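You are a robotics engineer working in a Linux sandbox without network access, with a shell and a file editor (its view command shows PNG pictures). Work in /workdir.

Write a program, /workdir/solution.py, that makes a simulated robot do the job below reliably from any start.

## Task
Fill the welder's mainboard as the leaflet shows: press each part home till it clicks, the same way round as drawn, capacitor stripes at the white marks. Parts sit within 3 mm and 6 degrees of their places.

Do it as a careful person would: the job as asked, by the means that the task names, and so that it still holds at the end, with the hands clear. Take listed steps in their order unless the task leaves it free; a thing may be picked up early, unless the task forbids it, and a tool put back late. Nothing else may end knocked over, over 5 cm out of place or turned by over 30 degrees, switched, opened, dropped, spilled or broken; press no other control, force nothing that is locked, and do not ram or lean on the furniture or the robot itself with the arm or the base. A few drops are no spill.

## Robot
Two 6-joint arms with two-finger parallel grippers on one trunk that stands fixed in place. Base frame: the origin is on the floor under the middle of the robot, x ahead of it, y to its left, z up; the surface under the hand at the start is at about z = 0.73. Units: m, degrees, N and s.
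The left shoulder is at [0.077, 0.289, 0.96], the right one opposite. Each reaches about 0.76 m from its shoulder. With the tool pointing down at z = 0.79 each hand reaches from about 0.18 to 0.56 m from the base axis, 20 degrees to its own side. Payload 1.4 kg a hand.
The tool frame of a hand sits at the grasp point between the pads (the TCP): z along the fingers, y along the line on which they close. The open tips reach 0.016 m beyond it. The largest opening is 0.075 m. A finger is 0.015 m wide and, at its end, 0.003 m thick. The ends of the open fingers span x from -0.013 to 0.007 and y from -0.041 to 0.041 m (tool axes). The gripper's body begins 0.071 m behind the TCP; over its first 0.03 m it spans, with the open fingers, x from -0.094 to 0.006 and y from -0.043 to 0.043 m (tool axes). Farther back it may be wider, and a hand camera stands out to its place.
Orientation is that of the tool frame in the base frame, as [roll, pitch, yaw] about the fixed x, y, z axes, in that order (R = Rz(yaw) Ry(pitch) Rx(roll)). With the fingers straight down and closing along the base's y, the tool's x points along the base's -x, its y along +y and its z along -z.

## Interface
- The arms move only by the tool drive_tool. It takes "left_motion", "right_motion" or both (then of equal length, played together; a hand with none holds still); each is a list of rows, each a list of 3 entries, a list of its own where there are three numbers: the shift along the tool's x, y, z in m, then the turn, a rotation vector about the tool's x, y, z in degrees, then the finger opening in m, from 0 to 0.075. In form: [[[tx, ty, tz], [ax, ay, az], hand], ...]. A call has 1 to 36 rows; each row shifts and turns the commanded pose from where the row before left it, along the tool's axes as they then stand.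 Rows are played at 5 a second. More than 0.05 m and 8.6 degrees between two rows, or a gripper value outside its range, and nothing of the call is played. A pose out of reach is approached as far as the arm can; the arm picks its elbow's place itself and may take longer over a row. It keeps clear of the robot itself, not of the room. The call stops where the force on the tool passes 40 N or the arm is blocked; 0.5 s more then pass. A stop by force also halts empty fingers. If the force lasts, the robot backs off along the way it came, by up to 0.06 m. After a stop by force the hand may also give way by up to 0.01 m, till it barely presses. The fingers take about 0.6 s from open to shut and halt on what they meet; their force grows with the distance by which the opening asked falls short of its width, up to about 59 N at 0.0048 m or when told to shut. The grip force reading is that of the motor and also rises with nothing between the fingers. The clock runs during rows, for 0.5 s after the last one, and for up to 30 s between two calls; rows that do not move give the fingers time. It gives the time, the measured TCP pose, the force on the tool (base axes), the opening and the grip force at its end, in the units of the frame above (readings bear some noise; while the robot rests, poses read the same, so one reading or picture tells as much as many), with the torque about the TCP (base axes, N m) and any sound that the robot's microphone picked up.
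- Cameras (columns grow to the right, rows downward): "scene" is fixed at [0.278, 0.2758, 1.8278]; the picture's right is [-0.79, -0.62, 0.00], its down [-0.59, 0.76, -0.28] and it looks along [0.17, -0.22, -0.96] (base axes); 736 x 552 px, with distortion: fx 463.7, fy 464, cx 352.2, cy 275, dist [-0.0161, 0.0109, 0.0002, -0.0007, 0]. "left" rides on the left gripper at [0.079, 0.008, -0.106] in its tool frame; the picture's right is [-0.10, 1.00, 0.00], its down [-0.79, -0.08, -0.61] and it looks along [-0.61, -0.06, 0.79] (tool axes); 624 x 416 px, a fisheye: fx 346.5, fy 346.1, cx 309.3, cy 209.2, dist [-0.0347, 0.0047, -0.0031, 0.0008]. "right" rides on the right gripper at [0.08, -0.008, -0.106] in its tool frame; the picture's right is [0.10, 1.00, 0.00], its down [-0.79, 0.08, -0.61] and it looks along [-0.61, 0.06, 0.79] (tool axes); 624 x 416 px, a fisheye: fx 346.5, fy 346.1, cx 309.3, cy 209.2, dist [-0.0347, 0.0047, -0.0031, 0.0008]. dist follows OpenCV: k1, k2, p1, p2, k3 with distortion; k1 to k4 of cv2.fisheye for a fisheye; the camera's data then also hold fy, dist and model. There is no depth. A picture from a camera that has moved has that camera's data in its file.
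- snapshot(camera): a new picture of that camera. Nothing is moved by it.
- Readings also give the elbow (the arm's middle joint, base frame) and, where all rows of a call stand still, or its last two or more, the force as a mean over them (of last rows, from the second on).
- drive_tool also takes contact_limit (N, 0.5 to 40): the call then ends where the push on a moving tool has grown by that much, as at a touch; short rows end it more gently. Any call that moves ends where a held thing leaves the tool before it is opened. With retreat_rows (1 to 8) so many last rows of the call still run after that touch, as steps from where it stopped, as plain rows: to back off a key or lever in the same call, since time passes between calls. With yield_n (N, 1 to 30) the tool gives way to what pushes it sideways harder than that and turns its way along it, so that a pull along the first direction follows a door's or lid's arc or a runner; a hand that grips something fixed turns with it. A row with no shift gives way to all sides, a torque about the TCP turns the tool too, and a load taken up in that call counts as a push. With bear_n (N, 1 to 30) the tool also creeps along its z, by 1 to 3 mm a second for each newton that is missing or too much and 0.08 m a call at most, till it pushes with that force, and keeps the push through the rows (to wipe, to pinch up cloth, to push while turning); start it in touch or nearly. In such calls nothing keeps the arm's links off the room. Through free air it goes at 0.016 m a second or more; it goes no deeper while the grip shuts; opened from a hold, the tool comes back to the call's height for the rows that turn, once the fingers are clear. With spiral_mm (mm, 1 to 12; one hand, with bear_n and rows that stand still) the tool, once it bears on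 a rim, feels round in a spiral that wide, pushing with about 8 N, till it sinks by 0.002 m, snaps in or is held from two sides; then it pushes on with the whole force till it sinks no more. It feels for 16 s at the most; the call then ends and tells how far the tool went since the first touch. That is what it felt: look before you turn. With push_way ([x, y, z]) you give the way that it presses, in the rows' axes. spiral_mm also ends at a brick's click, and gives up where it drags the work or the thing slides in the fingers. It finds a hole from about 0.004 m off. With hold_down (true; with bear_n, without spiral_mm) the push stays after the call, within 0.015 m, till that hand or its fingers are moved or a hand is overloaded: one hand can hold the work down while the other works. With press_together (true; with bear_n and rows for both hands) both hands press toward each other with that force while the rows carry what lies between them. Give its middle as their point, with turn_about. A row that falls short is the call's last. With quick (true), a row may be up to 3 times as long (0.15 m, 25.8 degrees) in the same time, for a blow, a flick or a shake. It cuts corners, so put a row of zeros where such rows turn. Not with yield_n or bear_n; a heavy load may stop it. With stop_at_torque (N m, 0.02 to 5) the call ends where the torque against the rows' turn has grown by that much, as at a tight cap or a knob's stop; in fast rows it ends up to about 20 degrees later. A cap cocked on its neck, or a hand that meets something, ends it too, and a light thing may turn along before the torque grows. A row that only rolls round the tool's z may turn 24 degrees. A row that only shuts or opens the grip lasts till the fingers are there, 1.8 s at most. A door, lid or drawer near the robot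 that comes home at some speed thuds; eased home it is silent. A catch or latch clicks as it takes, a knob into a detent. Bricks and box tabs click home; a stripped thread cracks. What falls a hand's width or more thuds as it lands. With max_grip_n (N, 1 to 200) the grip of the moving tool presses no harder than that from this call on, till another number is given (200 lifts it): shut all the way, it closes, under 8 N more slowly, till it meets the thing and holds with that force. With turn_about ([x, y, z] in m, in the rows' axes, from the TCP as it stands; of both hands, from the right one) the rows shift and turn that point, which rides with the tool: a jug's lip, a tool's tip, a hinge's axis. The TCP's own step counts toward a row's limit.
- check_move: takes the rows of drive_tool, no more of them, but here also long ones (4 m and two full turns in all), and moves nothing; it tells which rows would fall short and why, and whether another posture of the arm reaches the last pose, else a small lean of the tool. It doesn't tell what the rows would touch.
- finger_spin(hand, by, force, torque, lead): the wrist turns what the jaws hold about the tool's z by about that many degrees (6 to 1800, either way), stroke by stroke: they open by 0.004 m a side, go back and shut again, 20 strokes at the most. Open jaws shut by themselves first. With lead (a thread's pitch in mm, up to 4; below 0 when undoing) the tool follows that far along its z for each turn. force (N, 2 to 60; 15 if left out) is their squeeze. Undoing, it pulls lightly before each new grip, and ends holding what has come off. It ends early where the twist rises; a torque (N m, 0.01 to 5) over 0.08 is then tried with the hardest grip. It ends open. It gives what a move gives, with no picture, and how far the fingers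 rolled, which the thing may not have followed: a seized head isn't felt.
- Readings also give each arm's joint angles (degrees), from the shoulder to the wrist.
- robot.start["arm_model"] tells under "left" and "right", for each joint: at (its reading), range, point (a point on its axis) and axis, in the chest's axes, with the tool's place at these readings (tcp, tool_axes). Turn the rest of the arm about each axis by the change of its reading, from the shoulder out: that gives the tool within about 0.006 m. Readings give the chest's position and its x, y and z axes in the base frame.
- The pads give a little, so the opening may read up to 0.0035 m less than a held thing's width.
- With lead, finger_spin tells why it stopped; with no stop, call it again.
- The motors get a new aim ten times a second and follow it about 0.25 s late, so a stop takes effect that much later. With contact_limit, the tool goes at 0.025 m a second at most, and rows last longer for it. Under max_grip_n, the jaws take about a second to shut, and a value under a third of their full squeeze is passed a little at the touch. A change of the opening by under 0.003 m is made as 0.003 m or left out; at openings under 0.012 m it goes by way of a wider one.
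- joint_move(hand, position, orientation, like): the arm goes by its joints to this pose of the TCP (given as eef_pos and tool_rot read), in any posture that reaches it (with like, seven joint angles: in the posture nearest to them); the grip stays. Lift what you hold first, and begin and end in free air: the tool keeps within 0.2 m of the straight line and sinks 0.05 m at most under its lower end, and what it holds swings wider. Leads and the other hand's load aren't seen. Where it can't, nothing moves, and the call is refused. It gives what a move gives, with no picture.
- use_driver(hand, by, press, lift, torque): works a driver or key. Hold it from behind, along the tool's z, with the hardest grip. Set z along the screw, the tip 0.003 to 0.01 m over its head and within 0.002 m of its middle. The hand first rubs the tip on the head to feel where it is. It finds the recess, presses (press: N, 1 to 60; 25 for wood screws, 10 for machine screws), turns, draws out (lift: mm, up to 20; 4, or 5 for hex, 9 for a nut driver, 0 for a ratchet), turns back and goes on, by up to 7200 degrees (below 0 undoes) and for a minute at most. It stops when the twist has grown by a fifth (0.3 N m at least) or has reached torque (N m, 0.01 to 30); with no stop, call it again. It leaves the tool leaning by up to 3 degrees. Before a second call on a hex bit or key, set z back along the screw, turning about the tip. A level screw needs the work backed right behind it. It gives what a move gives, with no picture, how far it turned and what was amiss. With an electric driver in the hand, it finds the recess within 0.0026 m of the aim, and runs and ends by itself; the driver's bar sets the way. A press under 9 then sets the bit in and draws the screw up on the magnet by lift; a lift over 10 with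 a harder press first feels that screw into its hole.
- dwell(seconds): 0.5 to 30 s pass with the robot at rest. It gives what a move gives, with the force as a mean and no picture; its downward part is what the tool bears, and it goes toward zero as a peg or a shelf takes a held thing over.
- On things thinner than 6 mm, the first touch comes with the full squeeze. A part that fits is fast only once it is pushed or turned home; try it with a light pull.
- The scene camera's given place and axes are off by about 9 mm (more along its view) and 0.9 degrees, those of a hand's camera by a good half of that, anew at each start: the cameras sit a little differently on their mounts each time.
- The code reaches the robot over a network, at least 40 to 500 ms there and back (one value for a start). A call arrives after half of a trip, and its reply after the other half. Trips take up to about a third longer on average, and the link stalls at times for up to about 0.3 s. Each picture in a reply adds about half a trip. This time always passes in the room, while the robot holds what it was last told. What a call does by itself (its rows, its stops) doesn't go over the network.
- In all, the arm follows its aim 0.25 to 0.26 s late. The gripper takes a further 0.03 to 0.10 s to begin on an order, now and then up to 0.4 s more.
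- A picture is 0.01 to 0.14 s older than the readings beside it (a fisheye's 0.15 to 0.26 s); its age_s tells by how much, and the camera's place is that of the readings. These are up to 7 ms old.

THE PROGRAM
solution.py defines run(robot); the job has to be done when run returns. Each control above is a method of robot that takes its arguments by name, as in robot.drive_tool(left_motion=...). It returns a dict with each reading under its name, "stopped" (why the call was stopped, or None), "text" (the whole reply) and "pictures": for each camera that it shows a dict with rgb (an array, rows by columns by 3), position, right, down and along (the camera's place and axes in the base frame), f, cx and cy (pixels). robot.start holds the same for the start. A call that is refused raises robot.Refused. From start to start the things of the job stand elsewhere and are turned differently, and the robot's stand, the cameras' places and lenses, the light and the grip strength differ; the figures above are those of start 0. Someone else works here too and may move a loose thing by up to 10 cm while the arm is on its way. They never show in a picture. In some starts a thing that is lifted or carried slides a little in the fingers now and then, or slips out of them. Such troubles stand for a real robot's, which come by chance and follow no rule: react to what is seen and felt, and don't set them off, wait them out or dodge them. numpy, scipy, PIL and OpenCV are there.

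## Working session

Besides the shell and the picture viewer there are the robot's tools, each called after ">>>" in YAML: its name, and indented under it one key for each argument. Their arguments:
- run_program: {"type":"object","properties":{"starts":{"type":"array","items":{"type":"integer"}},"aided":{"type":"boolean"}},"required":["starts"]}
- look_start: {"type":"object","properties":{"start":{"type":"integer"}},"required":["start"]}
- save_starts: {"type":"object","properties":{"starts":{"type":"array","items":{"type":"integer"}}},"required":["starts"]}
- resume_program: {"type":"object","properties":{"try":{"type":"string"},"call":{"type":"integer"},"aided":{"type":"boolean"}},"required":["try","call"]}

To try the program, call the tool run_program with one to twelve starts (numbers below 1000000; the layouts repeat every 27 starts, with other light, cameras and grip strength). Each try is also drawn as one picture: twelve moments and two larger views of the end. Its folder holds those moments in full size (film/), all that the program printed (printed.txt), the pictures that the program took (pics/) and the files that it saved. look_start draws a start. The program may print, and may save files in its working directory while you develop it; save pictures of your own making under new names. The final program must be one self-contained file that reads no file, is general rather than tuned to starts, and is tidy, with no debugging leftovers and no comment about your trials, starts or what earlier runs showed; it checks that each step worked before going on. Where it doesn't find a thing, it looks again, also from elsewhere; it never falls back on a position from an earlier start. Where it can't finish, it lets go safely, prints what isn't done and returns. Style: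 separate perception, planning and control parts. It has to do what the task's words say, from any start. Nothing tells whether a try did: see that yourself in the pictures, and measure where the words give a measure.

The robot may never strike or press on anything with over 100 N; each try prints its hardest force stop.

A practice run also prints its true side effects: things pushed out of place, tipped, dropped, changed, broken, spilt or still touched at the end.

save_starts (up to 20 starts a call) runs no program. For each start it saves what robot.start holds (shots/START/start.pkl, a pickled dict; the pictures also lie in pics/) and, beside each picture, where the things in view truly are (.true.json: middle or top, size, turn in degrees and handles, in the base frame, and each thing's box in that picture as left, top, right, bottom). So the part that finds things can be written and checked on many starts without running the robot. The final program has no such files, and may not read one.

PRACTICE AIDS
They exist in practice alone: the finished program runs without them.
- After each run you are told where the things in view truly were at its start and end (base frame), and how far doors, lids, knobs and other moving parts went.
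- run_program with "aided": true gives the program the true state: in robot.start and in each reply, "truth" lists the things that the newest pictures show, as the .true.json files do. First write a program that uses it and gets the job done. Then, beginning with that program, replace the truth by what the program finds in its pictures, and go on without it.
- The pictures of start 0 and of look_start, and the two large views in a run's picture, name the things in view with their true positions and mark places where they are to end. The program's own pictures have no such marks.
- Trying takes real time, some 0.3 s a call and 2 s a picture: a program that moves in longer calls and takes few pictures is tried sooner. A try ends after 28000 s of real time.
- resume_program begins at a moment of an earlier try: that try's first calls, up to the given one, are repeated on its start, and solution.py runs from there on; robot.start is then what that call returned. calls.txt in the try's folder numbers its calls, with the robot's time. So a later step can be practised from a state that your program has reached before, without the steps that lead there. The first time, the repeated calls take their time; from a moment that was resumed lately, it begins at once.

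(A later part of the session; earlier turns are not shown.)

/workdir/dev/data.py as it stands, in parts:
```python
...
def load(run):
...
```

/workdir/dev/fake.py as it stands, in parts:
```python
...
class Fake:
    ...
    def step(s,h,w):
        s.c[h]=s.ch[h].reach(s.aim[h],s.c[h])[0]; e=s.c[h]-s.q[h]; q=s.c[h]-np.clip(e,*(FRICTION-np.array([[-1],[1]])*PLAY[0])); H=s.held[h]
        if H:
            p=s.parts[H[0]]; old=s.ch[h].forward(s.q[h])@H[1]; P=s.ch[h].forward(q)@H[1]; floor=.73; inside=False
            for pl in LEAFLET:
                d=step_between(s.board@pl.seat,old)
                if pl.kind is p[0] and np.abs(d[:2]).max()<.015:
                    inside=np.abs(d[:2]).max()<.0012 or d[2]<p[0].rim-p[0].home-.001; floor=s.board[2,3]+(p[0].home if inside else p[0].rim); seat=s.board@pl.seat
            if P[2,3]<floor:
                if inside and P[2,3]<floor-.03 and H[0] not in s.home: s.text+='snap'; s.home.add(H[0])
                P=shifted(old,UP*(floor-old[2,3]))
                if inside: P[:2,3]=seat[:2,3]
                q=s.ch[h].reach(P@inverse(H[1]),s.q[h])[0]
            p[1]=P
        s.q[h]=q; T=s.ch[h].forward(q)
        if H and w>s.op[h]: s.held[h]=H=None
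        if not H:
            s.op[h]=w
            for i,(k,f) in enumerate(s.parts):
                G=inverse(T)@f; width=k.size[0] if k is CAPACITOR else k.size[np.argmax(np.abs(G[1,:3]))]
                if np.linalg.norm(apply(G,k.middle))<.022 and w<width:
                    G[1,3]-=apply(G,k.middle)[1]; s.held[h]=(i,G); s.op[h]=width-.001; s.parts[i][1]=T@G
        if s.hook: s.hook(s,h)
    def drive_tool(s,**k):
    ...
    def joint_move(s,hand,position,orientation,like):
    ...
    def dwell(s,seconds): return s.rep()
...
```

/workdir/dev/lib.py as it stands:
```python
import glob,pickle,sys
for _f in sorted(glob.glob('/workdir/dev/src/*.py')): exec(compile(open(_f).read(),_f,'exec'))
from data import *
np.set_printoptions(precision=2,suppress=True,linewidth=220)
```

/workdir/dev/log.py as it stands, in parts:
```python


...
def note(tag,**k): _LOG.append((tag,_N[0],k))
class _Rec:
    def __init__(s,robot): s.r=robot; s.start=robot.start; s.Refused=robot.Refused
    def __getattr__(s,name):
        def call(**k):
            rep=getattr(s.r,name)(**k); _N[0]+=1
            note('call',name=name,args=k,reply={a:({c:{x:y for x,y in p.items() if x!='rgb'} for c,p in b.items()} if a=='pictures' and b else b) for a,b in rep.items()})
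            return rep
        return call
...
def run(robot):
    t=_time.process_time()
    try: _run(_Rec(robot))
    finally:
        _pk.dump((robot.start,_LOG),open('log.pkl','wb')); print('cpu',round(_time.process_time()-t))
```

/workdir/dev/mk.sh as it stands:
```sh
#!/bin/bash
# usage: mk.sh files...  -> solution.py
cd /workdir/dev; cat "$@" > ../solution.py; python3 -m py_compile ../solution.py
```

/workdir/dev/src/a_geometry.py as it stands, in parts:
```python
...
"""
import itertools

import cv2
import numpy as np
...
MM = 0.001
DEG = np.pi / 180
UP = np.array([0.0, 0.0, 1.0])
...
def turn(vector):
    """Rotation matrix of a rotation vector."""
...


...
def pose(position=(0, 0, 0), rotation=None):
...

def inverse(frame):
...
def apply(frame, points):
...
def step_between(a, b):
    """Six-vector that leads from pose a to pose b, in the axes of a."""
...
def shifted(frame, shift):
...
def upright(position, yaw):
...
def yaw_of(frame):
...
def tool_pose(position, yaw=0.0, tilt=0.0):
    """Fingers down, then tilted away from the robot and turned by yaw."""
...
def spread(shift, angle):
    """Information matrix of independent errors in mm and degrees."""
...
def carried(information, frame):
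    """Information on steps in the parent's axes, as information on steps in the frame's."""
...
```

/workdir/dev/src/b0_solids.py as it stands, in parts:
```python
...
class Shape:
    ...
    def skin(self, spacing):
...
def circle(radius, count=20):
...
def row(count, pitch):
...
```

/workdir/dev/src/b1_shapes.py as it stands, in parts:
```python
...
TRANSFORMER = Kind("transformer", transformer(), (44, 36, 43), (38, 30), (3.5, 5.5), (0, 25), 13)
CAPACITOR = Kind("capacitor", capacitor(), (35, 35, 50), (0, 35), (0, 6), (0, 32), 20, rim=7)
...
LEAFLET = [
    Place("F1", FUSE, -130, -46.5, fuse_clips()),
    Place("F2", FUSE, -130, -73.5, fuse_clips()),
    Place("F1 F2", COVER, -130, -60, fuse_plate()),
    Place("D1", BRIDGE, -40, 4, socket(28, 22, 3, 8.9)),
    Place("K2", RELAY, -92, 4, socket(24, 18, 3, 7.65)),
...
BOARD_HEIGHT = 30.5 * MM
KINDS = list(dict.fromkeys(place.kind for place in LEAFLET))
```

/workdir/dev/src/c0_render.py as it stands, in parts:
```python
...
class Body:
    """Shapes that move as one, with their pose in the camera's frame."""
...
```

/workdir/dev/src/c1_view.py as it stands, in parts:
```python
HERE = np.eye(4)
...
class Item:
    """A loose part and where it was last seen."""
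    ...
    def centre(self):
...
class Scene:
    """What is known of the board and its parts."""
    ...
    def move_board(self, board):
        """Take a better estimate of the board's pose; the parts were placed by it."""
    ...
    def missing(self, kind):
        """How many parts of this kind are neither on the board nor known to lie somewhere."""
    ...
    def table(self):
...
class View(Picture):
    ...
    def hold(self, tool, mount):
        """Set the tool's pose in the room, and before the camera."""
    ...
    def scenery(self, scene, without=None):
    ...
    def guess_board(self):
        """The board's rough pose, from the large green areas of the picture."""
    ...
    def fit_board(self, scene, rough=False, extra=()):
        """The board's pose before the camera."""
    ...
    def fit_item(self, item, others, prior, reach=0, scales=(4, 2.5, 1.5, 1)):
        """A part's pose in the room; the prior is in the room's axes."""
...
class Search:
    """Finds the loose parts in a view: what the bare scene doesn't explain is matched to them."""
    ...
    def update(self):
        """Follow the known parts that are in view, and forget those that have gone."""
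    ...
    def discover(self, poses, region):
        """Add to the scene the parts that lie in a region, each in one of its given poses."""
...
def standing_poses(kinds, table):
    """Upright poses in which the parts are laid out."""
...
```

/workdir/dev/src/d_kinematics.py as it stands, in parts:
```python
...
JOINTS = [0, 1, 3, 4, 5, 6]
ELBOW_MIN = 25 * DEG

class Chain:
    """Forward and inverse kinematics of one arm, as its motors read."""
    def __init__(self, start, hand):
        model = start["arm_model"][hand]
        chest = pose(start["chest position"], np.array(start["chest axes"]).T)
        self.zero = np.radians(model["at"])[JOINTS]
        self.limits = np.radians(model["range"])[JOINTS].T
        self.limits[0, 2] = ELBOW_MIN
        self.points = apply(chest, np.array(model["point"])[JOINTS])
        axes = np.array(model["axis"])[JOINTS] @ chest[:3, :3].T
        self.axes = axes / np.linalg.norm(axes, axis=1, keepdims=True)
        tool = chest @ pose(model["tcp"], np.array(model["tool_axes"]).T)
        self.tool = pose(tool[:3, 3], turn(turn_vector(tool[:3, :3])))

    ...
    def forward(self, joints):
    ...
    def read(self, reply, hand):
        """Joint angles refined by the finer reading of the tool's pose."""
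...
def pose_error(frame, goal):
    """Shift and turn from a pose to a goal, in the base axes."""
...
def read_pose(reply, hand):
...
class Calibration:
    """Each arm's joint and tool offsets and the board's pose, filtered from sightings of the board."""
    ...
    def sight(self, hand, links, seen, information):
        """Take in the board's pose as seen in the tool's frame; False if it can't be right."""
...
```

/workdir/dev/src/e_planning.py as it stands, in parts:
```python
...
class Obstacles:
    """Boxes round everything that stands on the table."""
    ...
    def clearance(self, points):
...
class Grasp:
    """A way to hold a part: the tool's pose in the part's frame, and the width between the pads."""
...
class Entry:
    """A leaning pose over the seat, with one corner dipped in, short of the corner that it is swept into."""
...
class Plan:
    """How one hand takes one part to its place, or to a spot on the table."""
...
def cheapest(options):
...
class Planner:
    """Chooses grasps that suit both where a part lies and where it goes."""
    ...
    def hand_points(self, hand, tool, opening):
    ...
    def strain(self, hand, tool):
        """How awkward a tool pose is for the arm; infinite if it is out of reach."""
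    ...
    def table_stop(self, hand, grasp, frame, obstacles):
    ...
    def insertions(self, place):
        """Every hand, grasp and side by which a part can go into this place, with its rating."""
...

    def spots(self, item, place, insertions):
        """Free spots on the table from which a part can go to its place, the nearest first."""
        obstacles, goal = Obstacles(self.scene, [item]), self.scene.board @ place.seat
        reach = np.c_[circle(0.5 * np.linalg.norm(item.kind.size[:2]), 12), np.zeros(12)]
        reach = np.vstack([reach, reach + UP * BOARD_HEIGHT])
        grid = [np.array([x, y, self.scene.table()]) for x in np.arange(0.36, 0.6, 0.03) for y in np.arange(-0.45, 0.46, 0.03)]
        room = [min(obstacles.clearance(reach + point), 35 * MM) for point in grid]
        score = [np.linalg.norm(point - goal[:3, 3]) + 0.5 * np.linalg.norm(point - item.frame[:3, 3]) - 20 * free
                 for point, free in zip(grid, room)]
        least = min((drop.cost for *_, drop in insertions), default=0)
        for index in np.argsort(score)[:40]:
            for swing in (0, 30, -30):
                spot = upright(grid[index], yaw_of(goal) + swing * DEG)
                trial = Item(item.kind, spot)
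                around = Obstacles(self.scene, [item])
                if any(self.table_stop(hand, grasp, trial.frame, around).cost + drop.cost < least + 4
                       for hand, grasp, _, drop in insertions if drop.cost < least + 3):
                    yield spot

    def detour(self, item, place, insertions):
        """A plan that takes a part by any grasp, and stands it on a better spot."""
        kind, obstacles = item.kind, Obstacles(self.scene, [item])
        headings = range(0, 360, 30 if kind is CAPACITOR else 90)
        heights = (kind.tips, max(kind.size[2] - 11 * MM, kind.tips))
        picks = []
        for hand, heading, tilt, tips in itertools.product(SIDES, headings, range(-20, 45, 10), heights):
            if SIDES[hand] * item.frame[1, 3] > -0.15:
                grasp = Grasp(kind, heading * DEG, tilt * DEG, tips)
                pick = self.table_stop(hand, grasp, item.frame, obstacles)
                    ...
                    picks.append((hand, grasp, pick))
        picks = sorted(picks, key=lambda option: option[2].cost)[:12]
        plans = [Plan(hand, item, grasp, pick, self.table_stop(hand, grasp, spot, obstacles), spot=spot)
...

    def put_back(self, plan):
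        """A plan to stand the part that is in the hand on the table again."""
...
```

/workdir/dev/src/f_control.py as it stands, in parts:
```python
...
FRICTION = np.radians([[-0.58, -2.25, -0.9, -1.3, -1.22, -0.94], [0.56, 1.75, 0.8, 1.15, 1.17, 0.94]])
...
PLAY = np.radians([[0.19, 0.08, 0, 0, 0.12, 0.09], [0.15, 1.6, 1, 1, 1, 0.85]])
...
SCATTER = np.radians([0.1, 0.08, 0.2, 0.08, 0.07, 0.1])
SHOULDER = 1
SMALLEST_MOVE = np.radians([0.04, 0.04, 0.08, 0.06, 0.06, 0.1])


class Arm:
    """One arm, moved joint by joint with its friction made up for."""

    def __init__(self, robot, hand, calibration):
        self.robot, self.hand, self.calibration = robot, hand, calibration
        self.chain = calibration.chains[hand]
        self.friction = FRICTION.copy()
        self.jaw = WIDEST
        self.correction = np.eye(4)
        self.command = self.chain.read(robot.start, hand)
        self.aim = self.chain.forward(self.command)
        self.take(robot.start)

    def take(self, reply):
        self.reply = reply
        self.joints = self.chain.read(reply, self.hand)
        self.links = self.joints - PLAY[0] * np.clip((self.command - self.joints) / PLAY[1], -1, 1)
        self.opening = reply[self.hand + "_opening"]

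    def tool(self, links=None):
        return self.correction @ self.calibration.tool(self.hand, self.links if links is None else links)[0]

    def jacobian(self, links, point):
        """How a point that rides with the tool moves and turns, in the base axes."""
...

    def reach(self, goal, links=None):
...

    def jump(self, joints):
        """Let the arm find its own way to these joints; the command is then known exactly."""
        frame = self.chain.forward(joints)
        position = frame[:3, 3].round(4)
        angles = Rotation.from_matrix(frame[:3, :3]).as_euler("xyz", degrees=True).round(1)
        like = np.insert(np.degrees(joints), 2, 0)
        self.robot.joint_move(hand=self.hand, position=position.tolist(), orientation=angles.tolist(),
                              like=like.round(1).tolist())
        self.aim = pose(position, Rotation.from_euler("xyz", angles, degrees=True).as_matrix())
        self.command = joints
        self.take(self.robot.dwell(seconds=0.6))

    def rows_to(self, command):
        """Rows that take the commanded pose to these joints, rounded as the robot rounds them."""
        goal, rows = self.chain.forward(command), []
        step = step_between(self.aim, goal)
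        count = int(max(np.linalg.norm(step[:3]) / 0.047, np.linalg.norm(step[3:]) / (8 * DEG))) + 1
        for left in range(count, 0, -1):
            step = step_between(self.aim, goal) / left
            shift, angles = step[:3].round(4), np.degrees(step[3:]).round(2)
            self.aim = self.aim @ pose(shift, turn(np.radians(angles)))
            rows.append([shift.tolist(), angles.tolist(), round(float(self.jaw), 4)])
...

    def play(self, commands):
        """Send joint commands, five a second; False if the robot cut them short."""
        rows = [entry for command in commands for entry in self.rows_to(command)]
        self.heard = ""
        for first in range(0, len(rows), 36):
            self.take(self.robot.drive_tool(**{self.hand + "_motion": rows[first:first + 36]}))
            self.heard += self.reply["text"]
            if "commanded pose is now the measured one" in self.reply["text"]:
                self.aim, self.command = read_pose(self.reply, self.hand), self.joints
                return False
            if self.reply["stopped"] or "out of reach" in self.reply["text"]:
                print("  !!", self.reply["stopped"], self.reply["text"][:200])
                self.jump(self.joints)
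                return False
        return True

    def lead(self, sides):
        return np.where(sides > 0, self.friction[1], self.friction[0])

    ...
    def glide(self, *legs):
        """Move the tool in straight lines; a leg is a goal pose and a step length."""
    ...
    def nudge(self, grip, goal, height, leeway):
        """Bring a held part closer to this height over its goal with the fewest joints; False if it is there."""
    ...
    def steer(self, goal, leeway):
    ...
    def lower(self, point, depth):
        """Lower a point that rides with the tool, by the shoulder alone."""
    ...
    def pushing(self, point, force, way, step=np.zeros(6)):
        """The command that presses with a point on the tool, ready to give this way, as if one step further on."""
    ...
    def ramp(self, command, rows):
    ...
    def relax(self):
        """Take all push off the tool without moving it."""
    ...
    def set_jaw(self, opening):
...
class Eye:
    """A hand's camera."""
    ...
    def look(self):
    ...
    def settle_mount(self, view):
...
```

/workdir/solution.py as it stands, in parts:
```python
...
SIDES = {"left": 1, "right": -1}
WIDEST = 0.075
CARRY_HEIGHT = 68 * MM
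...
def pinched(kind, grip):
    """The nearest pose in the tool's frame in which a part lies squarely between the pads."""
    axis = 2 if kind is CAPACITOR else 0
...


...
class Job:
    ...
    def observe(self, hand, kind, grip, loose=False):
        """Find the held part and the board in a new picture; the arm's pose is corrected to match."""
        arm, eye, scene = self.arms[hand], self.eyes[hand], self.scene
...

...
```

```bash
cd /workdir/dev; python3 - <<'E'
s=open('src/f_control.py').read()
a=s.index('class Arm:'); b=s.index('    def tool(self, links=None):')
s=s[:a]+'''class Arm:
    """One arm, moved joint by joint with its friction made up for."""

    def __init__(self, robot, hand, calibration):
        self.robot, self.hand, self.calibration = robot, hand, calibration
        self.chain = calibration.chains[hand]
        self.friction = FRICTION.copy()
        self.jaw = WIDEST
        self.correction = np.eye(4)
        self.command = self.chain.read(robot.start, hand)
        self.aim = self.chain.forward(self.command)
        self.in_step = self.latched = False
        self.take(robot.start)

    def take(self, reply):
        self.reply = reply  #dev
        self.joints = self.chain.read(reply, self.hand)
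        self.links = self.joints - PLAY[0] * np.clip((self.command - self.joints) / PLAY[1], -1, 1)
        self.opening = reply[self.hand + "_opening"]
        for sound in re.findall(r"\\b(snap|click|pop)", reply.get("text", "").partition("heard:")[2]):
            self.latched = sound != "pop"

'''+s[b:]
a=s.index('    def jump(self, joints):'); b=s.index('    def rows_to(')
s=s[:a]+'''    def jump(self, joints):
        """Let the arm find its own way to these joints; the command is then known exactly."""
        frame = self.chain.forward(joints)
        position = frame[:3, 3].round(4)
        angles = Rotation.from_matrix(frame[:3, :3]).as_euler("xyz", degrees=True).round(1)
        like = np.insert(np.degrees(joints), 2, 0)
        try:
            self.robot.joint_move(hand=self.hand, position=position.tolist(), orientation=angles.tolist(),
                                  like=like.round(1).tolist())
        except self.robot.Refused:
            return
        self.aim = pose(position, Rotation.from_euler("xyz", angles, degrees=True).as_matrix())
        self.command, self.in_step = joints, True
        self.take(self.robot.dwell(seconds=0.6))

    def regain_step(self):
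        """In free air: after a stop, make the robot's command the one that is assumed here."""
        if not self.in_step:
            self.jump(self.links + self.friction.mean(axis=0))

'''+s[b:]
a=s.index('    def play(self'); b=s.index('    def lead(')
s=s[:a]+'''    def play(self, commands):
        """Send joint commands, five a second; False if the robot cut them short."""
        low, high = self.chain.limits
        commands = np.clip(commands, np.where(np.arange(6) == ELBOW, 0.5 * ELBOW_MIN, low), high)
        rows = [entry for command in commands for entry in self.rows_to(command)]
        for first in range(0, len(rows), 36):
            reply = self.robot.drive_tool(**{self.hand + "_motion": rows[first:first + 36]})
            self.take(reply)
            if reply["stopped"] or "out of reach" in reply["text"]:
                say("!!", reply["stopped"], re.findall("out of reach.*", reply["text"]))  #dev
                self.aim, self.command, self.in_step = read_pose(reply, self.hand), self.joints, False
                if not reply["stopped"]:
                    self.regain_step()
                return False
        return True

'''+s[b:]
s=s.replace('SHOULDER = 1\n','')
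open('src/f_control.py','w').write(s)
s=open('src/d_kinematics.py').read()
s=s.replace('ELBOW_MIN = 25 * DEG','SHOULDER, ELBOW = 1, 2\nELBOW_MIN = 25 * DEG').replace('self.limits[0, 2] =','self.limits[0, ELBOW] =')
open('src/d_kinematics.py','w').write(s)
s=open('src/a_geometry.py').read()
s=s.replace('import itertools\n','import itertools\nimport re\n')
open('src/a_geometry.py','w').write(s)
E
cat > src/g_job.py <<'E'


# --------------------------------------------------------------------- Job

TRAVEL, APPROACH, CREEP = 35 * MM, 12 * MM, 4 * MM
# Tool poses on the left side, as x, y, z, yaw and tilt.
PARKED = (0.32, 0.46, 0.96, 0, 0)
BOARD_VIEWS = ((0.36, 0.2, 0.96, -22, 14), (0.5, 0.1, 0.92, 0, 15))
TABLE_VIEWS = ((0.5, 0.3, 0.94, 0, 8), (0.49, 0.47, 0.94, 0, 8), (0.33, 0.46, 0.95, 0, 0), (0.34, 0.27, 0.95, 0, 0))
OTHER_VIEWS = ((0.33, 0.08, 0.95, 0, 0), (0.46, 0.05, 0.94, 0, 5), (0.43, 0.2, 0.95, -25, 8), (0.42, 0.38, 0.96, 25, 5))
AIM_LEEWAY = np.array([1.2 * MM, 1.2 * MM, 2.5 * MM, 1.3 * DEG, 1.3 * DEG, 0.6 * DEG])
GRASP_LEEWAY = np.array([1.8 * MM, 1.8 * MM, 1.3 * MM, 2 * DEG, 2 * DEG, 2 * DEG])
# Newtons down and toward the corner, as a part is pressed home.
PRESSES = ((7, 2.5), (13, 1), (19, 0), (25, 0), (31, 0))
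ROUNDS = 8


def station(hand, view):
    x, y, z, yaw, tilt = view
    return tool_pose((x, SIDES[hand] * y, z), SIDES[hand] * yaw * DEG, tilt * DEG)


def at_height(frame, height):
    return shifted(frame, UP * (height - frame[2, 3]))


def pinched(kind, grip):
    """The nearest pose in the tool's frame in which a part lies squarely between the pads."""
    axis = 2 if kind is CAPACITOR else 0
    along = grip[:3, axis]
    wanted = along * [1, 0, 1] if kind is CAPACITOR else along * [0, 1, 0]
    rotation = turn(np.cross(along, wanted / np.linalg.norm(wanted))) @ grip[:3, :3]
    return pose(apply(grip, kind.pinch) * [1, 0, 1] - rotation @ kind.pinch, rotation)


def grip_prior(kind, grip, slide, pitch):
    """How a held part may differ from this pose: it can slide between the pads, and pitch about them."""
    covariance = np.linalg.inv(spread((slide, 0.7, slide), (1, pitch, 1)))
    if kind is CAPACITOR:
        covariance[3:, 3:] += np.outer(grip[:3, 2], grip[:3, 2]) * (5 * DEG) ** 2
    return carried(np.linalg.inv(covariance), inverse(pose(apply(grip, kind.pinch))) @ grip)


class Dropped(Exception):
    """The part has left the fingers."""


class Worker:
    """One arm with its camera, and the part that it holds."""

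    def __init__(self, robot, hand, calibration, scene):
        self.hand, self.calibration, self.scene = hand, calibration, scene
        self.arm = Arm(robot, hand, calibration)
        self.eye = Eye(robot, self.arm)
        self.kind = self.grip = self.taken = None

    def carry_level(self):
        return self.scene.table() + BOARD_HEIGHT + CARRY_HEIGHT

    def rise(self):
        """Straight up, till the fingers and what they hold are above everything."""
        arm = self.arm
        for _ in range(2):
            tool = arm.tool()
            lowest = tool[2, 3] - 16 * MM if self.kind is None else apply(tool @ self.grip, self.kind.shape.outline)[:, 2].min()
            if lowest < self.carry_level() - 10 * MM:
                arm.glide((shifted(tool, UP * (self.carry_level() - lowest)), APPROACH))
        arm.correction = np.eye(4)
        arm.regain_step()

    def park(self):
        self.rise()
        self.arm.glide((station(self.hand, PARKED), TRAVEL))

    def survey(self, spots, poses=None):
        """Look from these stations, to place the board and the parts."""
        arm, eye, scene = self.arm, self.eye, self.scene
        self.rise()
        arm.jaw = 0
        for spot in spots:
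            arm.glide((station(self.hand, spot), TRAVEL))
            view = eye.look()
            if spot == BOARD_VIEWS[0]:
                eye.settle_mount(view)
                view.hold(arm.tool(), eye.mount)
            if scene.board is None:
                scene.board = view.guess_board()
            if scene.board is not None:
                self.sight_board(view, view.fit_board(scene, rough=True))
                if spot not in BOARD_VIEWS:
                    self.scan(view)

    def scan(self, view):
        """Bring the loose parts in a view up to date; gives those that are confirmed, and the new ones."""
        search, scene = Search(view, self.scene), self.scene
        confirmed = search.update()
        return confirmed, search.discover(standing_poses(KINDS, scene.table()), search.on_mat)

    def sight_board(self, view, fit):
        """Learn the arm's errors from the board's fit in a view."""
        seen = inverse(view.mount) @ fit.frame
        if fit.likeness > 0.6 and self.calibration.sight(self.hand, self.arm.links, seen, fit.information):
            self.scene.move_board(self.calibration.board)
            view.hold(self.arm.tool(), view.mount)

    def approach(self, plan):
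        """Go over a part and look; False if things have changed since the plan was made."""
        arm, scene, item = self.arm, self.scene, plan.item
        self.rise()
        arm.jaw = WIDEST
        pick = item.frame @ plan.grasp.tool
        arm.glide((at_height(pick, self.carry_level() + 16 * MM), TRAVEL),
                  (at_height(pick, item.frame[2, 3] + 85 * MM), APPROACH))
        view = self.eye.look()
        self.sight_board(view, view.fit_board(scene))
        before = item.frame
        confirmed, new = self.scan(view)
        say("look", item in confirmed, [(i.kind.name, i.frame[:3, 3].round(3)) for i in new], mmdeg(pose_error(before, item.frame)), round(float(item.likeness), 2))  #dev
        return (item in confirmed and np.linalg.norm(item.frame[:3, 3] - before[:3, 3]) < 12 * MM
                and all(np.linalg.norm(other.centre() - item.centre()) > 0.12 for other in new))

    def close_in(self, plan, height):
        """Bring the open fingers to this height over their grasp, by sight; False if they don't get there."""
        arm, item, grasp = self.arm, plan.item, plan.grasp
        item.frame = upright(item.frame[:3, 3], yaw_of(item.frame))
        arm.glide((shifted(item.frame @ grasp.tool, UP * (height + 3 * MM)), 8 * MM))
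        view = self.eye.look()
        fit = view.fit_item(item, view.scenery(self.scene, item), spread(2, (0.7, 0.7, 2)), reach=8)
        note("down", kind=KINDS.index(item.kind), frame=fit.frame, height=height)  #dev
        say("down", mmdeg(pose_error(arm.tool(), shifted(item.frame @ grasp.tool, UP * (height + 3 * MM)))), mmdeg(pose_error(item.frame, fit.frame)), round(float(fit.likeness), 2))  #dev
        if fit.likeness < 0.4:
            return False
        item.frame = upright(fit.frame[:3, 3], yaw_of(fit.frame))
        goal = shifted(item.frame @ grasp.tool, UP * height)
        if arm.tool()[2, 3] - goal[2, 3] > 11 * MM:
            return False
        for _ in range(4):
            if not arm.steer(goal, GRASP_LEEWAY * (1 + 3 * UP.repeat([1, 1, 1]).tolist().count(0) * 0)):
                break
        return np.linalg.norm(pose_error(arm.tool(), goal)[:3]) < 5 * MM

    def pick(self, plan):
        arm, item, grasp = self.arm, plan.item, plan.grasp
        if not self.approach(plan):
            return False
        opening = grasp.width + 2 * plan.pick.gap
        arm.jaw = min(opening, WIDEST)
        above = item.kind.size[2] + 22 * MM - grasp.tool[2, 3]
        if not (self.close_in(plan, above) and self.close_in(plan, 0)):
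            return False
        grip = inverse(arm.tool()) @ item.frame
        arm.set_jaw(0)
        say("shut", round(arm.opening / MM, 1), mmdeg(pose_error(arm.tool(), item.frame @ grasp.tool)))  #dev
        if not (grasp.width - 5 * MM if plan.place else 2 * MM) < arm.opening < grasp.width + 3 * MM:
            arm.set_jaw(opening)
            return False
        self.scene.loose.remove(item)
        self.kind, arm.latched = item.kind, False
        self.grip = self.taken = pinched(item.kind, grip) if plan.place else grip
        if plan.place:  #dev
            self.find_held(self.eye.look())  #dev
        return True

    def check_hold(self):
        if self.arm.opening < 2 * MM:
            raise Dropped

    def move_part(self, *legs):
        """Move the held part; a leg is a goal pose and a step length."""
        done = self.arm.glide(*[(goal @ inverse(self.grip), pace) for goal, pace in legs])
        self.check_hold()
        return done

    def part(self):
        return self.arm.tool() @ self.grip

    def carry(self, goal):
        self.rise()
        self.check_hold()
        self.move_part((at_height(goal, self.carry_level()), TRAVEL))

    def let_go(self, opening):
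        self.arm.set_jaw(opening)
        self.kind = self.grip = self.taken = None
        self.rise()

    def set_down(self, plan):
        """Stand the held part on the table."""
        arm = self.arm
        self.carry(plan.spot)
        self.move_part((shifted(plan.spot, UP * 8 * MM), APPROACH))
        for _ in range(2):
            arm.steer(shifted(plan.spot, UP * 8 * MM) @ inverse(self.grip), 1.5 * GRASP_LEEWAY)
        self.move_part((shifted(plan.spot, -2 * MM * UP), CREEP))
        arm.ramp(arm.pushing(self.grip[:3, 3], -4 * UP, -UP), 4)
        arm.relax()
        part = self.part()
        self.scene.loose.append(Item(self.kind, upright((*part[:2, 3], self.scene.table()), yaw_of(part))))
        self.let_go(plan.grasp.width + 2 * plan.drop.gap)

    def observe(self, learn=False):
        """Find the held part and the board in a new picture; the arm's pose is corrected to match."""
        arm, scene = self.arm, self.scene
        self.check_hold()
        view = self.eye.look()
        board = view.fit_board(scene, extra=[Body([(self.kind.shape, HERE)], view.mount @ self.grip)])
        if board.likeness > 0.5:
            arm.correction = np.eye(4)
            if learn:
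                self.sight_board(view, board)
            arm.correction = scene.board @ inverse(board.frame) @ view.mount @ inverse(arm.tool())
        view.hold(arm.tool(), view.mount)
        self.find_held(view)
        note("observe", kind=KINDS.index(self.kind), part=view.mount @ self.grip, board=board.frame, filled=[LEAFLET.index(p) for p in scene.filled], grip=self.taken, sboard=scene.board)  #dev
        self.like = f"b{board.likeness:.2f} " + self.like  #dev

    def find_held(self, view):
        """Where the part sits between the fingers."""
        kind, fits = self.kind, []
        others = view.scenery(self.scene)
        for slide, pitch in ((3, 0.6), (6, 10)):
            bodies = [Body([(kind.shape, HERE)], view.mount @ self.taken)] + others
            fits.append(view.fit(bodies, 0, grip_prior(kind, self.taken, slide, pitch), (5, 4, 2.5, 1.5, 1, 1)))
        firm, free = fits
        slipped = free.likeness > firm.likeness + 0.06
        note("held", kind=KINDS.index(kind), taken=self.taken, firm=firm.frame, free=free.frame, likes=(firm.likeness, free.likeness))  #dev
        self.like = f"p{firm.likeness:.2f}/{free.likeness:.2f} {step_between(self.taken, inverse(view.mount) @ free.frame)[3] / DEG:.1f}" + " SLIP" * int(slipped)  #dev
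        self.grip = inverse(view.mount) @ (free if slipped else firm).frame
        if slipped or np.linalg.norm(apply(self.grip, kind.pinch) - apply(self.taken, kind.pinch)) > 3 * MM:
            self.taken = pinched(kind, self.grip)

    def seat_error(self, place, point=np.zeros(3)):
        """How far a point of the held part is from where it belongs, in the board's axes."""
        return apply(inverse(self.scene.board @ place.seat) @ self.part(), point) - point

    def report(self, tag, place, entry):  #dev
        say(tag.ljust(6), (self.seat_error(place, entry.corner) / MM).round(1), (step_between(self.scene.board @ place.seat, self.part())[3:] / DEG).round(1), self.like, "SNAP" * self.arm.latched)  #dev
        self.like = ""  #dev

    def enter(self, place, entry):
        """Set the part's low corner into the socket and sweep it into the socket's corner; False if it misses."""
        arm, seat = self.arm, self.scene.board @ place.seat
        goal, sweep = seat @ entry.frame, seat[:3, :3] @ entry.sweep
        for height, pace in ((18 * MM, APPROACH), (6 * MM, CREEP)):
            self.move_part((shifted(goal, UP * height + [2 * MM, 0, 0]), pace))
            self.observe()
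            self.report("hover", place, entry)  #dev
        for _ in range(5):
            if not arm.nudge(self.grip, goal, 5 * MM, AIM_LEEWAY):
                break
        self.report("aim", place, entry)  #dev
        corner = apply(self.grip, entry.corner)
        arm.lower(corner, self.part()[2, 3] - goal[2, 3] + 2 * MM)
        arm.ramp(arm.pushing(corner, -2.5 * UP, -UP), 3)
        self.observe()  #dev
        self.report("touch", place, entry)  #dev
        if sweep.any():
            slide = np.r_[seat[:3, :3] @ entry.short, 0, 0, 0]
            for force, step in ((1.5, slide), (3.5, 0 * slide)):
                arm.ramp(arm.pushing(corner, -3 * UP + force * sweep, sweep - 0.5 * UP, step), 6)
                self.observe()
                self.report("sweep", place, entry)  #dev
                if (self.seat_error(place, entry.corner) * entry.sweep).max() > 4.5 * MM:
                    return False
        return True

    def press(self, place, entry):
        """Right the part and press it home, harder and harder till it clicks."""
        arm, seat = self.arm, self.scene.board @ place.seat
        for force, aside in PRESSES:
            righting = pose_error(self.part(), seat) * [0, 0, 0, 1, 1, 1]
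            push = -force * UP + aside * seat[:3, :3] @ entry.sweep
            if arm.latched or not arm.ramp(arm.pushing(self.grip[:3, 3], push, -UP, righting), 6 if force < 20 else 2):
                break
            self.report(f"F{force}", place, entry)  #dev
            if np.abs(self.seat_error(place)[:2]).max() > (5 + 0.4 * force) * MM:
                break
        arm.relax()
        self.observe()
        self.report("end", place, entry)  #dev
        return arm.latched

    def insert(self, plan):
        """Bring the held part home and let go of it; False if it is still in the hand."""
        arm, place = self.arm, plan.place
        self.carry(self.scene.board @ place.seat)
        self.observe(learn=True)
        for attempt in range(len(ENTRIES)):
            entry = Entry(place.kind, plan.side, attempt)
            if (self.enter(place, entry) or arm.latched) and self.press(place, entry):
                say("RESULT", place.label, attempt)  #dev
                self.scene.filled.append(place)
                self.let_go(plan.grasp.width + 2 * plan.drop.gap)
                if arm.latched:
                    return True
                self.scene.filled.remove(place)
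                raise Dropped
            arm.relax()
            self.rise()
            self.observe()
        return False


class Job:
    def __init__(self, robot):
        self.calibration = Calibration({hand: Chain(robot.start, hand) for hand in SIDES})
        self.scene = Scene()
        self.planner = Planner(self.calibration, self.scene)
        self.workers = {hand: Worker(robot, hand, self.calibration, self.scene) for hand in SIDES}
        self.active = None

    def use(self, hand):
        """Only one arm at a time is over the table."""
        if self.active not in (None, hand):
            self.workers[self.active].park()
        self.active = hand
        return self.workers.get(hand)

    def begin(self):
        for hand, worker in self.workers.items():
            worker.arm.jump(worker.arm.reach(station(hand, PARKED))[0])
        for hand in reversed(SIDES):
            self.use(hand).survey(BOARD_VIEWS + TABLE_VIEWS)
        say("missing", {kind.name: self.scene.missing(kind) for kind in KINDS if self.scene.missing(kind)})  #dev

    def search(self, kind):
        """Look round till all parts of this kind are found."""
        for hand in sorted(SIDES, key=lambda hand: hand != self.active):
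            for spot in TABLE_VIEWS + OTHER_VIEWS:
                self.use(hand).survey([spot])
                if self.scene.missing(kind) <= 0:
                    return

    def fill(self, place):
        """Bring a part into this place; False if that fails in every round."""
        for _ in range(ROUNDS):
            if self.scene.missing(place.kind) > 0:
                say("search")  #dev
                self.search(place.kind)
            plan = self.planner.plan(place)
            if plan is None:
                say("RESULT", place.label, "no plan")  #dev
                return False
            say("PLAN", place.label, plan.hand, "tilt", round(plan.grasp.tilt / DEG), "cost", round(plan.cost, 1), plan.item.frame[:3, 3].round(3), "DETOUR" * (plan.place is None))  #dev
            worker = self.use(plan.hand)
            try:
                if not worker.pick(plan):
                    continue
                if plan.place is None:
                    worker.set_down(plan)
                elif worker.insert(plan):
                    return True
                else:
                    say("RESULT", place.label, "put back")  #dev
                    worker.set_down(self.planner.put_back(plan))
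            except Dropped:
                say("RESULT", place.label, "DROPPED")  #dev
                worker.let_go(WIDEST / 2)
        return False


def run(robot):
    job = Job(robot)
    job.begin()
    undone = [place.label for place in LEAFLET if not job.fill(place)]
    job.use(None)
    print("Not seated: " + ", ".join(undone) if undone else "All parts are seated.")
E
python3 - <<'E'
s=open('/workdir/dev/src/g_job.py').read()
s=s.replace("GRASP_LEEWAY * (1 + 3 * UP.repeat([1, 1, 1]).tolist().count(0) * 0)","GRASP_LEEWAY * [1, 1, 4 if height else 1, 1, 1, 1]")
open('/workdir/dev/src/g_job.py','w').write(s)
s=open('/workdir/dev/log.py').read()
s=s.replace("class _Rec:","""_TXT=[]
np.set_printoptions(suppress=True,linewidth=200,legacy='1.25') if int(np.__version__[0])>1 else np.set_printoptions(suppress=True,linewidth=200)
def mmdeg(error): return (error * np.repeat([1 / MM, 1 / DEG], 3)).round(1)
def say(*a):
    _TXT.append(f'{_N[0]:4d} '+' '.join(map(str,a)))
    with open('say.txt','a') as f: f.write(_TXT[-1]+'\\n')
class _Rec:""")
s=s.replace("print('cpu',round(_time.process_time()-t))","print('cpu',round(_time.process_time()-t),' '.join(l.split('RESULT')[1].strip().replace(' ',':') for l in _TXT if 'RESULT' in l and not l.endswith(' 0')))")
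open('/workdir/dev/log.py','w').write(s)
E
cat > pl1.py <<'E'
from lib import *
import time
from multiprocessing import Pool
def one(s):
    st=pickle.load(open(f'../shots/{s}/start.pkl','rb')); lay=pickle.load(open(f'lay{s}.pkl','rb')); sc=Scene(); sc.board=lay[-1]
    sc.loose=[Item(KINDS[k],upright((*f[:2,3],sc.table()),yaw_of(f))) for k,f in lay[:-1]]
    P=Planner(Calibration({h:Chain(st,h) for h in SIDES}),sc); o=[]; t=time.time()
    for pl in LEAFLET:
        for k in range(3):
            p=P.plan(pl)
            if p is None: o.append(f'{pl.label}:NONE'); break
            o.append(f'{pl.label}:{p.hand[0]}{p.grasp.tilt/DEG:.0f} c{p.pick.cost:.0f}+{p.drop.cost:.0f} g{p.pick.gap*1e3:.0f}'+('' if p.place else f' DETOUR{p.item.frame[:2,3]}{p.spot[:2,3]} h{yaw_of(p.grasp.tool@pose(rotation=turn([0,np.pi,0])))/DEG:.0f}'))
            if p.place: sc.loose.remove(p.item); break
            p.item.frame=p.spot
        sc.filled.append(pl)
    return f"{s} {round(time.time()-t)}s "+'|'.join(o)
with Pool(2) as p: print('\n'.join(p.map(one,range(6))))
E
export OMP_NUM_THREADS=1; python3 pl1.py
```

```text
0 17s F1:l10 c0+0 g8|F2:l0 c1+0 g9 DETOUR[0.44 0.25][0.36 0.12] h180|F2:l15 c0+0 g9|F1 F2:l20 c0+0 g9|D1:l20 c0+0 g9|K2:l20 c0+0 g9|K1:l25 c2+0 g4|X1:r20 c0+0 g9|X2:r20 c0+0 g9|C5:r30 c0+1 g9|C6:r20 c0+0 g9|Q1:r25 c0+0 g8|Q2:r35 c2+1 g4|G1:r25 c0+0 g9|G2:r20 c0+0 g9|L1:r35 c5+1 g3|T1:r35 c0+1 g9|C4:l40 c0+2 g9|C3:l35 c0+1 g9|C2:l30 c0+1 g9|C1:l35 c0+2 g9
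1 19s F1:l10 c0+0 g9|F2:l15 c0+0 g9|F1 F2:l20 c0+0 g9|D1:l25 c0+0 g9|K2:l20 c0+0 g8|K1:l30 c0+1 g6|X1:r10 c0+1 g9|X2:r10 c0+1 g9|C5:r30 c0+1 g9|C6:r0 c0+0 g9 DETOUR[ 0.31 -0.2 ][ 0.36 -0.06] h90|C6:l20 c0+0 g9|Q1:l35 c2+1 g4|Q2:r10 c2+0 g8 DETOUR[ 0.53 -0.2 ][ 0.36 -0.09] h90|Q2:r20 c0+0 g9|G1:r25 c0+0 g9|G2:r20 c0+0 g9|L1:r30 c0+1 g9|T1:r30 c2+1 g4|C4:l40 c0+2 g7|C3:l35 c0+1 g9|C2:l30 c0+1 g9|C1:l30 c0+1 g9
2 20s F1:l10 c0+0 g9|F2:l-5 c2+7 g9|F1 F2:l20 c0+0 g9|D1:l15 c0+0 g9|K2:l20 c5+0 g3|K1:l40 c8+0 g4 DETOUR[0.39 0.16][0.45 0.3 ] h90|K1:l20 c0+0 g9|X1:r5 c0+1 g8|X2:r20 c0+0 g9|C5:r30 c0+1 g7|C6:r20 c0+0 g9|Q1:r25 c0+0 g9|Q2:r25 c0+0 g5|G1:r20 c0+0 g7|G2:r20 c0+0 g9|L1:r30 c0+1 g9|T1:r40 c4+0 g5 DETOUR[ 0.6  -0.19][ 0.57 -0.24] h90|T1:r30 c0+1 g9|C4:l35 c0+2 g9|C3:l30 c0+1 g9|C2:l25 c0+0 g9|C1:l25 c0+0 g9
3 17s F1:l10 c0+0 g9|F2:l15 c0+0 g5|F1 F2:l20 c0+0 g7|D1:l0 c0+0 g9 DETOUR[0.31 0.39][0.36 0.18] h90|D1:l20 c0+0 g9|K2:l20 c0+0 g9|K1:l20 c0+0 g9|X1:r15 c0+0 g9|X2:r20 c0+0 g9|C5:r30 c0+1 g9|C6:r35 c3+1 g4|Q1:r30 c0+1 g8|Q2:r25 c0+0 g9|G1:r25 c0+0 g9|G2:r25 c0+0 g6|L1:r35 c0+1 g9|T1:r35 c0+1 g9|C4:l40 c0+2 g9|C3:l35 c0+1 g9|C2:l30 c0+1 g9|C1:l35 c0+1 g9
4 15s F1:l10 c0+0 g9|F2:l10 c2+0 g9|F1 F2:l20 c0+0 g9|D1:l20 c0+0 g9|K2:l20 c0+0 g9|K1:l30 c1+1 g5|X1:r20 c0+0 g9|X2:r20 c0+0 g9|C5:l10 c0+1 g9|C6:r20 c0+0 g9|Q1:r30 c1+1 g5|Q2:r20 c3+0 g4|G1:r25 c0+0 g9|G2:r20 c0+0 g9|L1:r30 c0+1 g9|T1:r35 c0+1 g9|C4:l40 c0+2 g9|C3:l35 c0+1 g9|C2:l30 c0+1 g6|C1:l30 c0+1 g9
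5 16s F1:l10 c0+0 g9|F2:l10 c0+0 g9|F1 F2:l20 c0+0 g9|D1:l20 c0+0 g9|K2:l20 c0+0 g7|K1:l20 c0+0 g9|X1:r25 c0+0 g6|X2:r5 c0+1 g9|C5:r30 c0+1 g8|C6:r20 c0+0 g9|Q1:r30 c0+1 g8|Q2:r25 c1+0 g5|G1:r25 c0+0 g9|G2:r20 c0+0 g9|L1:r35 c0+1 g9|T1:NONE|C4:l35 c0+2 g9|C3:l30 c0+1 g9|C2:l30 c0+1 g9|C1:l25 c0+0 g7
```

```bash
cd /workdir/dev; wc -l src/*.py | tail -1; cat > pl2.py <<'E'
from lib import *
s=5
st=pickle.load(open(f'../shots/{s}/start.pkl','rb')); lay=pickle.load(open(f'lay{s}.pkl','rb')); sc=Scene(); sc.board=lay[-1]
sc.loose=[Item(KINDS[k],upright((*f[:2,3],sc.table()),yaw_of(f))) for k,f in lay[:-1] if KINDS[k] in (TRANSFORMER,CAPACITOR)]
sc.filled=LEAFLET[:15]
P=Planner(Calibration({h:Chain(st,h) for h in SIDES}),sc); it=[i for i in sc.loose if i.kind is TRANSFORMER][0]
print(sc.board[:3,3],it.frame[:3,3],yaw_of(it.frame)/DEG,(inverse(sc.board)@it.frame)[:3,3]*1e3)
ob=Obstacles(sc,[it]); print('part clear',ob.clearance(apply(it.frame,it.kind.shape.skin(.003)))*1e3)
for heading in (0,90,180,270):
  for tips in (13,32):
    o=[]
    for tilt in range(-20,55,10):
        g=Grasp(it.kind,heading*DEG,tilt*DEG,tips*MM); T=it.frame@g.tool
        o.append(f"{tilt}:{P.strain('right',T):.0f}/{ob.clearance(P.hand_points('right',T,g.width))*1e3:.0f}")
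    print(heading,tips,' '.join(o))
E
export OMP_NUM_THREADS=1; python3 pl2.py
```

```text
 1937 total
[0.53 0.04 0.76] [ 0.66 -0.23  0.73] -126.08321559374397 [271.7  126.21 -29.84]
part clear 27.239220653515932
0 13 -20:inf/26 -10:inf/11 0:inf/-3 10:inf/-16 20:inf/-20 30:inf/-20 40:inf/-20 50:inf/-19
0 32 -20:inf/32 -10:inf/16 0:inf/1 10:inf/-13 20:inf/-19 30:inf/-19 40:inf/-20 50:inf/-20
90 13 -20:inf/-20 -10:inf/-20 0:inf/-20 10:inf/-11 20:inf/3 30:inf/8 40:0/-3 50:0/-5
90 32 -20:inf/-20 -10:inf/-20 0:inf/-19 10:inf/-7 20:inf/9 30:inf/11 40:0/-1 50:0/-3
180 13 -20:inf/-20 -10:inf/-20 0:inf/-14 10:inf/-3 20:inf/9 30:inf/22 40:1/34 50:0/34
180 32 -20:inf/-20 -10:inf/-20 0:inf/-10 10:inf/2 20:inf/15 30:inf/28 40:0/42 50:0/43
270 13 -20:inf/12 -10:inf/2 0:inf/-16 10:inf/-19 20:inf/-18 30:inf/-19 40:inf/-12 50:inf/-14
270 32 -20:inf/10 -10:inf/7 0:inf/-12 10:inf/-17 20:inf/-18 30:inf/-18 40:inf/-11 50:inf/-17
```

```bash
cd /workdir/dev; python3 - <<'E'
s=open('src/e_planning.py').read()
a=s.index('    def spots('); b=s.index('    def detour(')
s=s[:a]+'''    def spots(self, item, place, insertions):
        """Free spots on the table from which a part can go to its place, the roomiest and nearest first."""
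        obstacles, goal = Obstacles(self.scene, [item]), self.scene.board @ place.seat
        around = np.c_[circle(0.5 * np.linalg.norm(item.kind.size[:2]), 12), np.zeros(12)]
        around = np.vstack([around, around + UP * BOARD_HEIGHT])
        grid = [np.array([x, y, self.scene.table()]) for x in np.arange(0.36, 0.6, 0.04) for y in row(23, 0.04)]
        score = [np.linalg.norm(point - goal[:3, 3]) + 0.5 * np.linalg.norm(point - item.frame[:3, 3])
                 - 20 * min(obstacles.clearance(around + point), 35 * MM) for point in grid]
        least = min((drop.cost for *_, drop in insertions), default=0)
        for index, swing in itertools.product(np.argsort(score)[:30], (0, 25, -25, 50, -50)):
            spot = upright(grid[index], yaw_of(goal) + swing * DEG)
            if any(self.table_stop(hand, grasp, spot, obstacles).cost + drop.cost < least + 5
                   for hand, grasp, _, drop in insertions if drop.cost < least + 4):
                yield spot

    def standing(self, item, picks, place, insertions):
        """The best plan that takes a part by one of these grasps and stands it on a free spot."""
        obstacles, plans = Obstacles(self.scene, [item]), []
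        for spot in self.spots(item, place, insertions) if picks else ():
            plans += [Plan(hand, item, grasp, pick, self.table_stop(hand, grasp, spot, obstacles), spot=spot)
                      for hand, grasp, pick in picks]
            if min(plan.cost for plan in plans) < picks[0][2].cost + 2:
                break
        return cheapest(plans)

'''+s[b:]
a=s.index('        picks = sorted(picks, key')
s=s[:a]+'''        return self.standing(item, sorted(picks, key=lambda option: option[2].cost)[:8], place, insertions)

    def put_back(self, plan):
        """A plan to stand the part that is in the hand on the table again."""
        picks = [(plan.hand, plan.grasp, plan.pick)]
        return (self.standing(plan.item, picks, plan.place, self.insertions(plan.place))
                or Plan(plan.hand, plan.item, plan.grasp, plan.pick, plan.pick, spot=plan.item.frame))
'''
open('src/e_planning.py','w').write(s)
E
export OMP_NUM_THREADS=1; python3 pl1.py | grep -o -E "^[0-9] [0-9]+s|[^|]*(DETOUR|NONE)[^|]*"; ./mk.sh src/*.py log.py; (time timeout 550 python3 fake.py 0) 2>&1 | tail -8; grep -E "RESULT|PLAN|!!" /tmp/say.txt | tail -30
```

```text
0 17s
F2:l0 c1+0 g9 DETOUR[0.44 0.25][0.44 0.28] h180
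1 18s
C6:r0 c0+0 g9 DETOUR[ 0.31 -0.2 ][ 0.36 -0.04] h90
Q2:r10 c2+0 g8 DETOUR[ 0.53 -0.2 ][ 0.36 -0.08] h90
2 18s
K1:l40 c8+0 g4 DETOUR[0.39 0.16][0.44 0.28] h90
T1:r40 c4+0 g5 DETOUR[ 0.6  -0.19][ 0.56 -0.24] h90
3 14s
D1:l0 c0+0 g9 DETOUR[0.31 0.39][0.36 0.16] h90
4 15s
5 15s
T1:NONE
Still running in the background as job /tmp/bash_jobs.1000/43b6e56fbe8e (pid 4427).
```

```bash
cd /workdir/dev; cat /tmp/bash_jobs.1000/43b6e56fbe8e/stdout | tail -5; grep -E "RESULT|PLAN|!!" /tmp/say.txt | head -40; kill -- -$(cat /tmp/bash_jobs.1000/43b6e56fbe8e/pid)
cat >> pl2.py <<'E'
pl=LEAFLET[15]; ins=P.insertions(pl); print([(h,round(g.tilt/DEG),round(d.cost,1)) for h,g,s,d in ins])
S=list(P.spots(it,pl,ins)); print(len(S))
g=Grasp(it.kind,180*DEG,40*DEG); print(P.table_stop('right',g,it.frame,ob).cost)
print([(s[:2,3],round(yaw_of(s)/DEG),P.strain('right',s@g.tool)) for s in S[:14]])
E
export OMP_NUM_THREADS=1; python3 pl2.py | tail -4
```

```text
3 14s
D1:l0 c0+0 g9 DETOUR[0.31 0.39][0.36 0.16] h90
4 15s
5 15s
T1:NONE
  29 PLAN F1 left tilt 10 cost 0.0 [0.464 0.322 0.728] 
 114 RESULT F1 put back
 121 PLAN F1 left tilt 10 cost 0.0 [0.439 0.321 0.731] 
 206 RESULT F1 put back
 213 PLAN F1 left tilt 10 cost 0.0 [0.44  0.321 0.731] 
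 297 RESULT F1 put back
 304 PLAN F1 left tilt 10 cost 0.0 [0.44  0.321 0.731] 
 389 RESULT F1 put back
 396 PLAN F1 left tilt 10 cost 0.0 [0.44  0.321 0.731] 
 480 RESULT F1 put back
 487 PLAN F1 left tilt 10 cost 0.0 [0.44  0.321 0.731] 
 572 RESULT F1 put back
 579 PLAN F1 left tilt 10 cost 0.0 [0.44  0.322 0.73 ] 
 661 RESULT F1 put back
 668 PLAN F1 left tilt 10 cost 0.0 [0.44  0.321 0.73 ] 
 753 RESULT F1 put back
 760 PLAN F2 left tilt 10 cost 0.1 [0.44  0.321 0.73 ] 
 845 RESULT F2 put back
 852 PLAN F2 left tilt 10 cost 0.1 [0.44  0.321 0.73 ] 
 936 RESULT F2 put back
 943 PLAN F2 left tilt 10 cost 0.1 [0.44  0.321 0.73 ] 
1027 RESULT F2 put back
1034 PLAN F2 left tilt 10 cost 0.1 [0.44  0.321 0.73 ] 
1117 RESULT F2 put back
1124 PLAN F2 left tilt 10 cost 0.1 [0.44  0.321 0.73 ] 
1208 RESULT F2 put back
1215 PLAN F2 left tilt 10 cost 0.1 [0.44  0.321 0.73 ] 
1300 RESULT F2 put back
1307 PLAN F2 left tilt 10 cost 0.1 [0.44  0.321 0.73 ] 
1391 RESULT F2 put back
1398 PLAN F2 left tilt 10 cost 0.1 [0.44  0.321 0.73 ] 
1482 RESULT F2 put back
1489 PLAN F1 F2 left tilt 20 cost 0.0 [0.416 0.469 0.729] 
1587 RESULT F1 F2 put back
1594 PLAN F1 F2 left tilt 20 cost 0.0 [0.359 0.401 0.73 ] 
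1694 RESULT F1 F2 put back
1701 PLAN F1 F2 left tilt 20 cost 0.0 [0.359 0.401 0.731] 
1800 RESULT F1 F2 put back
1807 PLAN F1 F2 left tilt 20 cost 0.0 [0.36  0.4   0.731] 
1908 RESULT F1 F2 put back
[('right', 35, np.float64(1.2)), ('right', 40, np.float64(2.0))]
149
inf
[(array([ 0.56, -0.24]), -88, np.float64(0.0)), (array([ 0.56, -0.24]), -63, inf), (array([ 0.56, -0.24]), -113, np.float64(0.0)), (array([ 0.56, -0.24]), -38, inf), (array([ 0.56, -0.24]), -138, np.float64(0.0)), (array([ 0.52, -0.24]), -88, np.float64(0.0)), (array([ 0.52, -0.24]), -63, inf), (array([ 0.52, -0.24]), -113, np.float64(0.0)), (array([ 0.52, -0.24]), -38, inf), (array([ 0.56, -0.28]), -88, np.float64(0.00012174317754408614)), (array([ 0.56, -0.28]), -63, inf), (array([ 0.56, -0.28]), -113, np.float64(0.0)), (array([ 0.56, -0.28]), -38, inf), (array([ 0.56, -0.28]), -138, np.float64(0.0))]
```

```bash
cd /workdir/dev; sed -i "s/s.text+='snap'/s.text+='heard: snap'/" fake.py; cat > pl3.py <<'E'
exec(open('pl2.py').read().split('for heading')[0])
for heading in (90,180):
 for tilt in (30,35,40,45,50):
  g=Grasp(it.kind,heading*DEG,tilt*DEG); T=it.frame@g.tool; o=[]
  for dz in (0,.1):
    l,m=P.calibration.reach('right',shifted(T,UP*dz),np.radians([0,40,75,40,90,0])); o.append(f'{np.degrees(l).round()} {m*1e3:.1f}')
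  print(heading,tilt,o,round(ob.clearance(P.hand_points('right',T,g.width))*1e3))
E
export OMP_NUM_THREADS=1; python3 pl3.py
```

```text
[0.53 0.04 0.76] [ 0.66 -0.23  0.73] -126.08321559374397 [271.7  126.21 -29.84]
part clear 27.239220653515932
90 30 ['[ 10.  90.  25.  63. 111.  42.] 21.4', '[ 10.  85.  25.  88. 111.  42.] 296.4'] 8
90 35 ['[ 11.  77.  33.  44. 115.  41.] 0.0', '[ 11.  81.  25.  71. 115.  41.] 25.4'] 2
90 40 ['[ 12.  71.  47.  32. 119.  40.] 0.0', '[ 12.  67.  33.  51. 119.  40.] 0.0'] -3
90 45 ['[ 13.  68.  56.  22. 122.  39.] 0.0', '[ 13.  60.  48.  39. 122.  39.] 0.0'] -2
90 50 ['[ 14.  66.  64.  13. 126.  37.] 0.0', '[ 14.  57.  58.  28. 126.  37.] 0.0'] -5
180 30 ['[  3.  92.  25.  69.  67. -47.] 70.9', '[  3.  86.  25.  88.  67. -47.] 300.4'] 22
180 35 ['[  2.  83.  25.  53.  63. -47.] 32.3', '[  2.  82.  25.  79.  63. -47.] 154.7'] 28
180 40 ['[  1.  75.  40.  39.  59. -46.] 0.0', '[  1.  74.  25.  61.  59. -46.] 48.8'] 34
180 45 ['[ -1.  71.  50.  29.  55. -45.] 0.0', '[ -1.  64.  40.  46.  55. -45.] 0.0'] 34
180 50 ['[ -2.  68.  58.  20.  51. -43.] 0.0', '[ -2.  60.  51.  35.  51. -43.] 0.0'] 34
```

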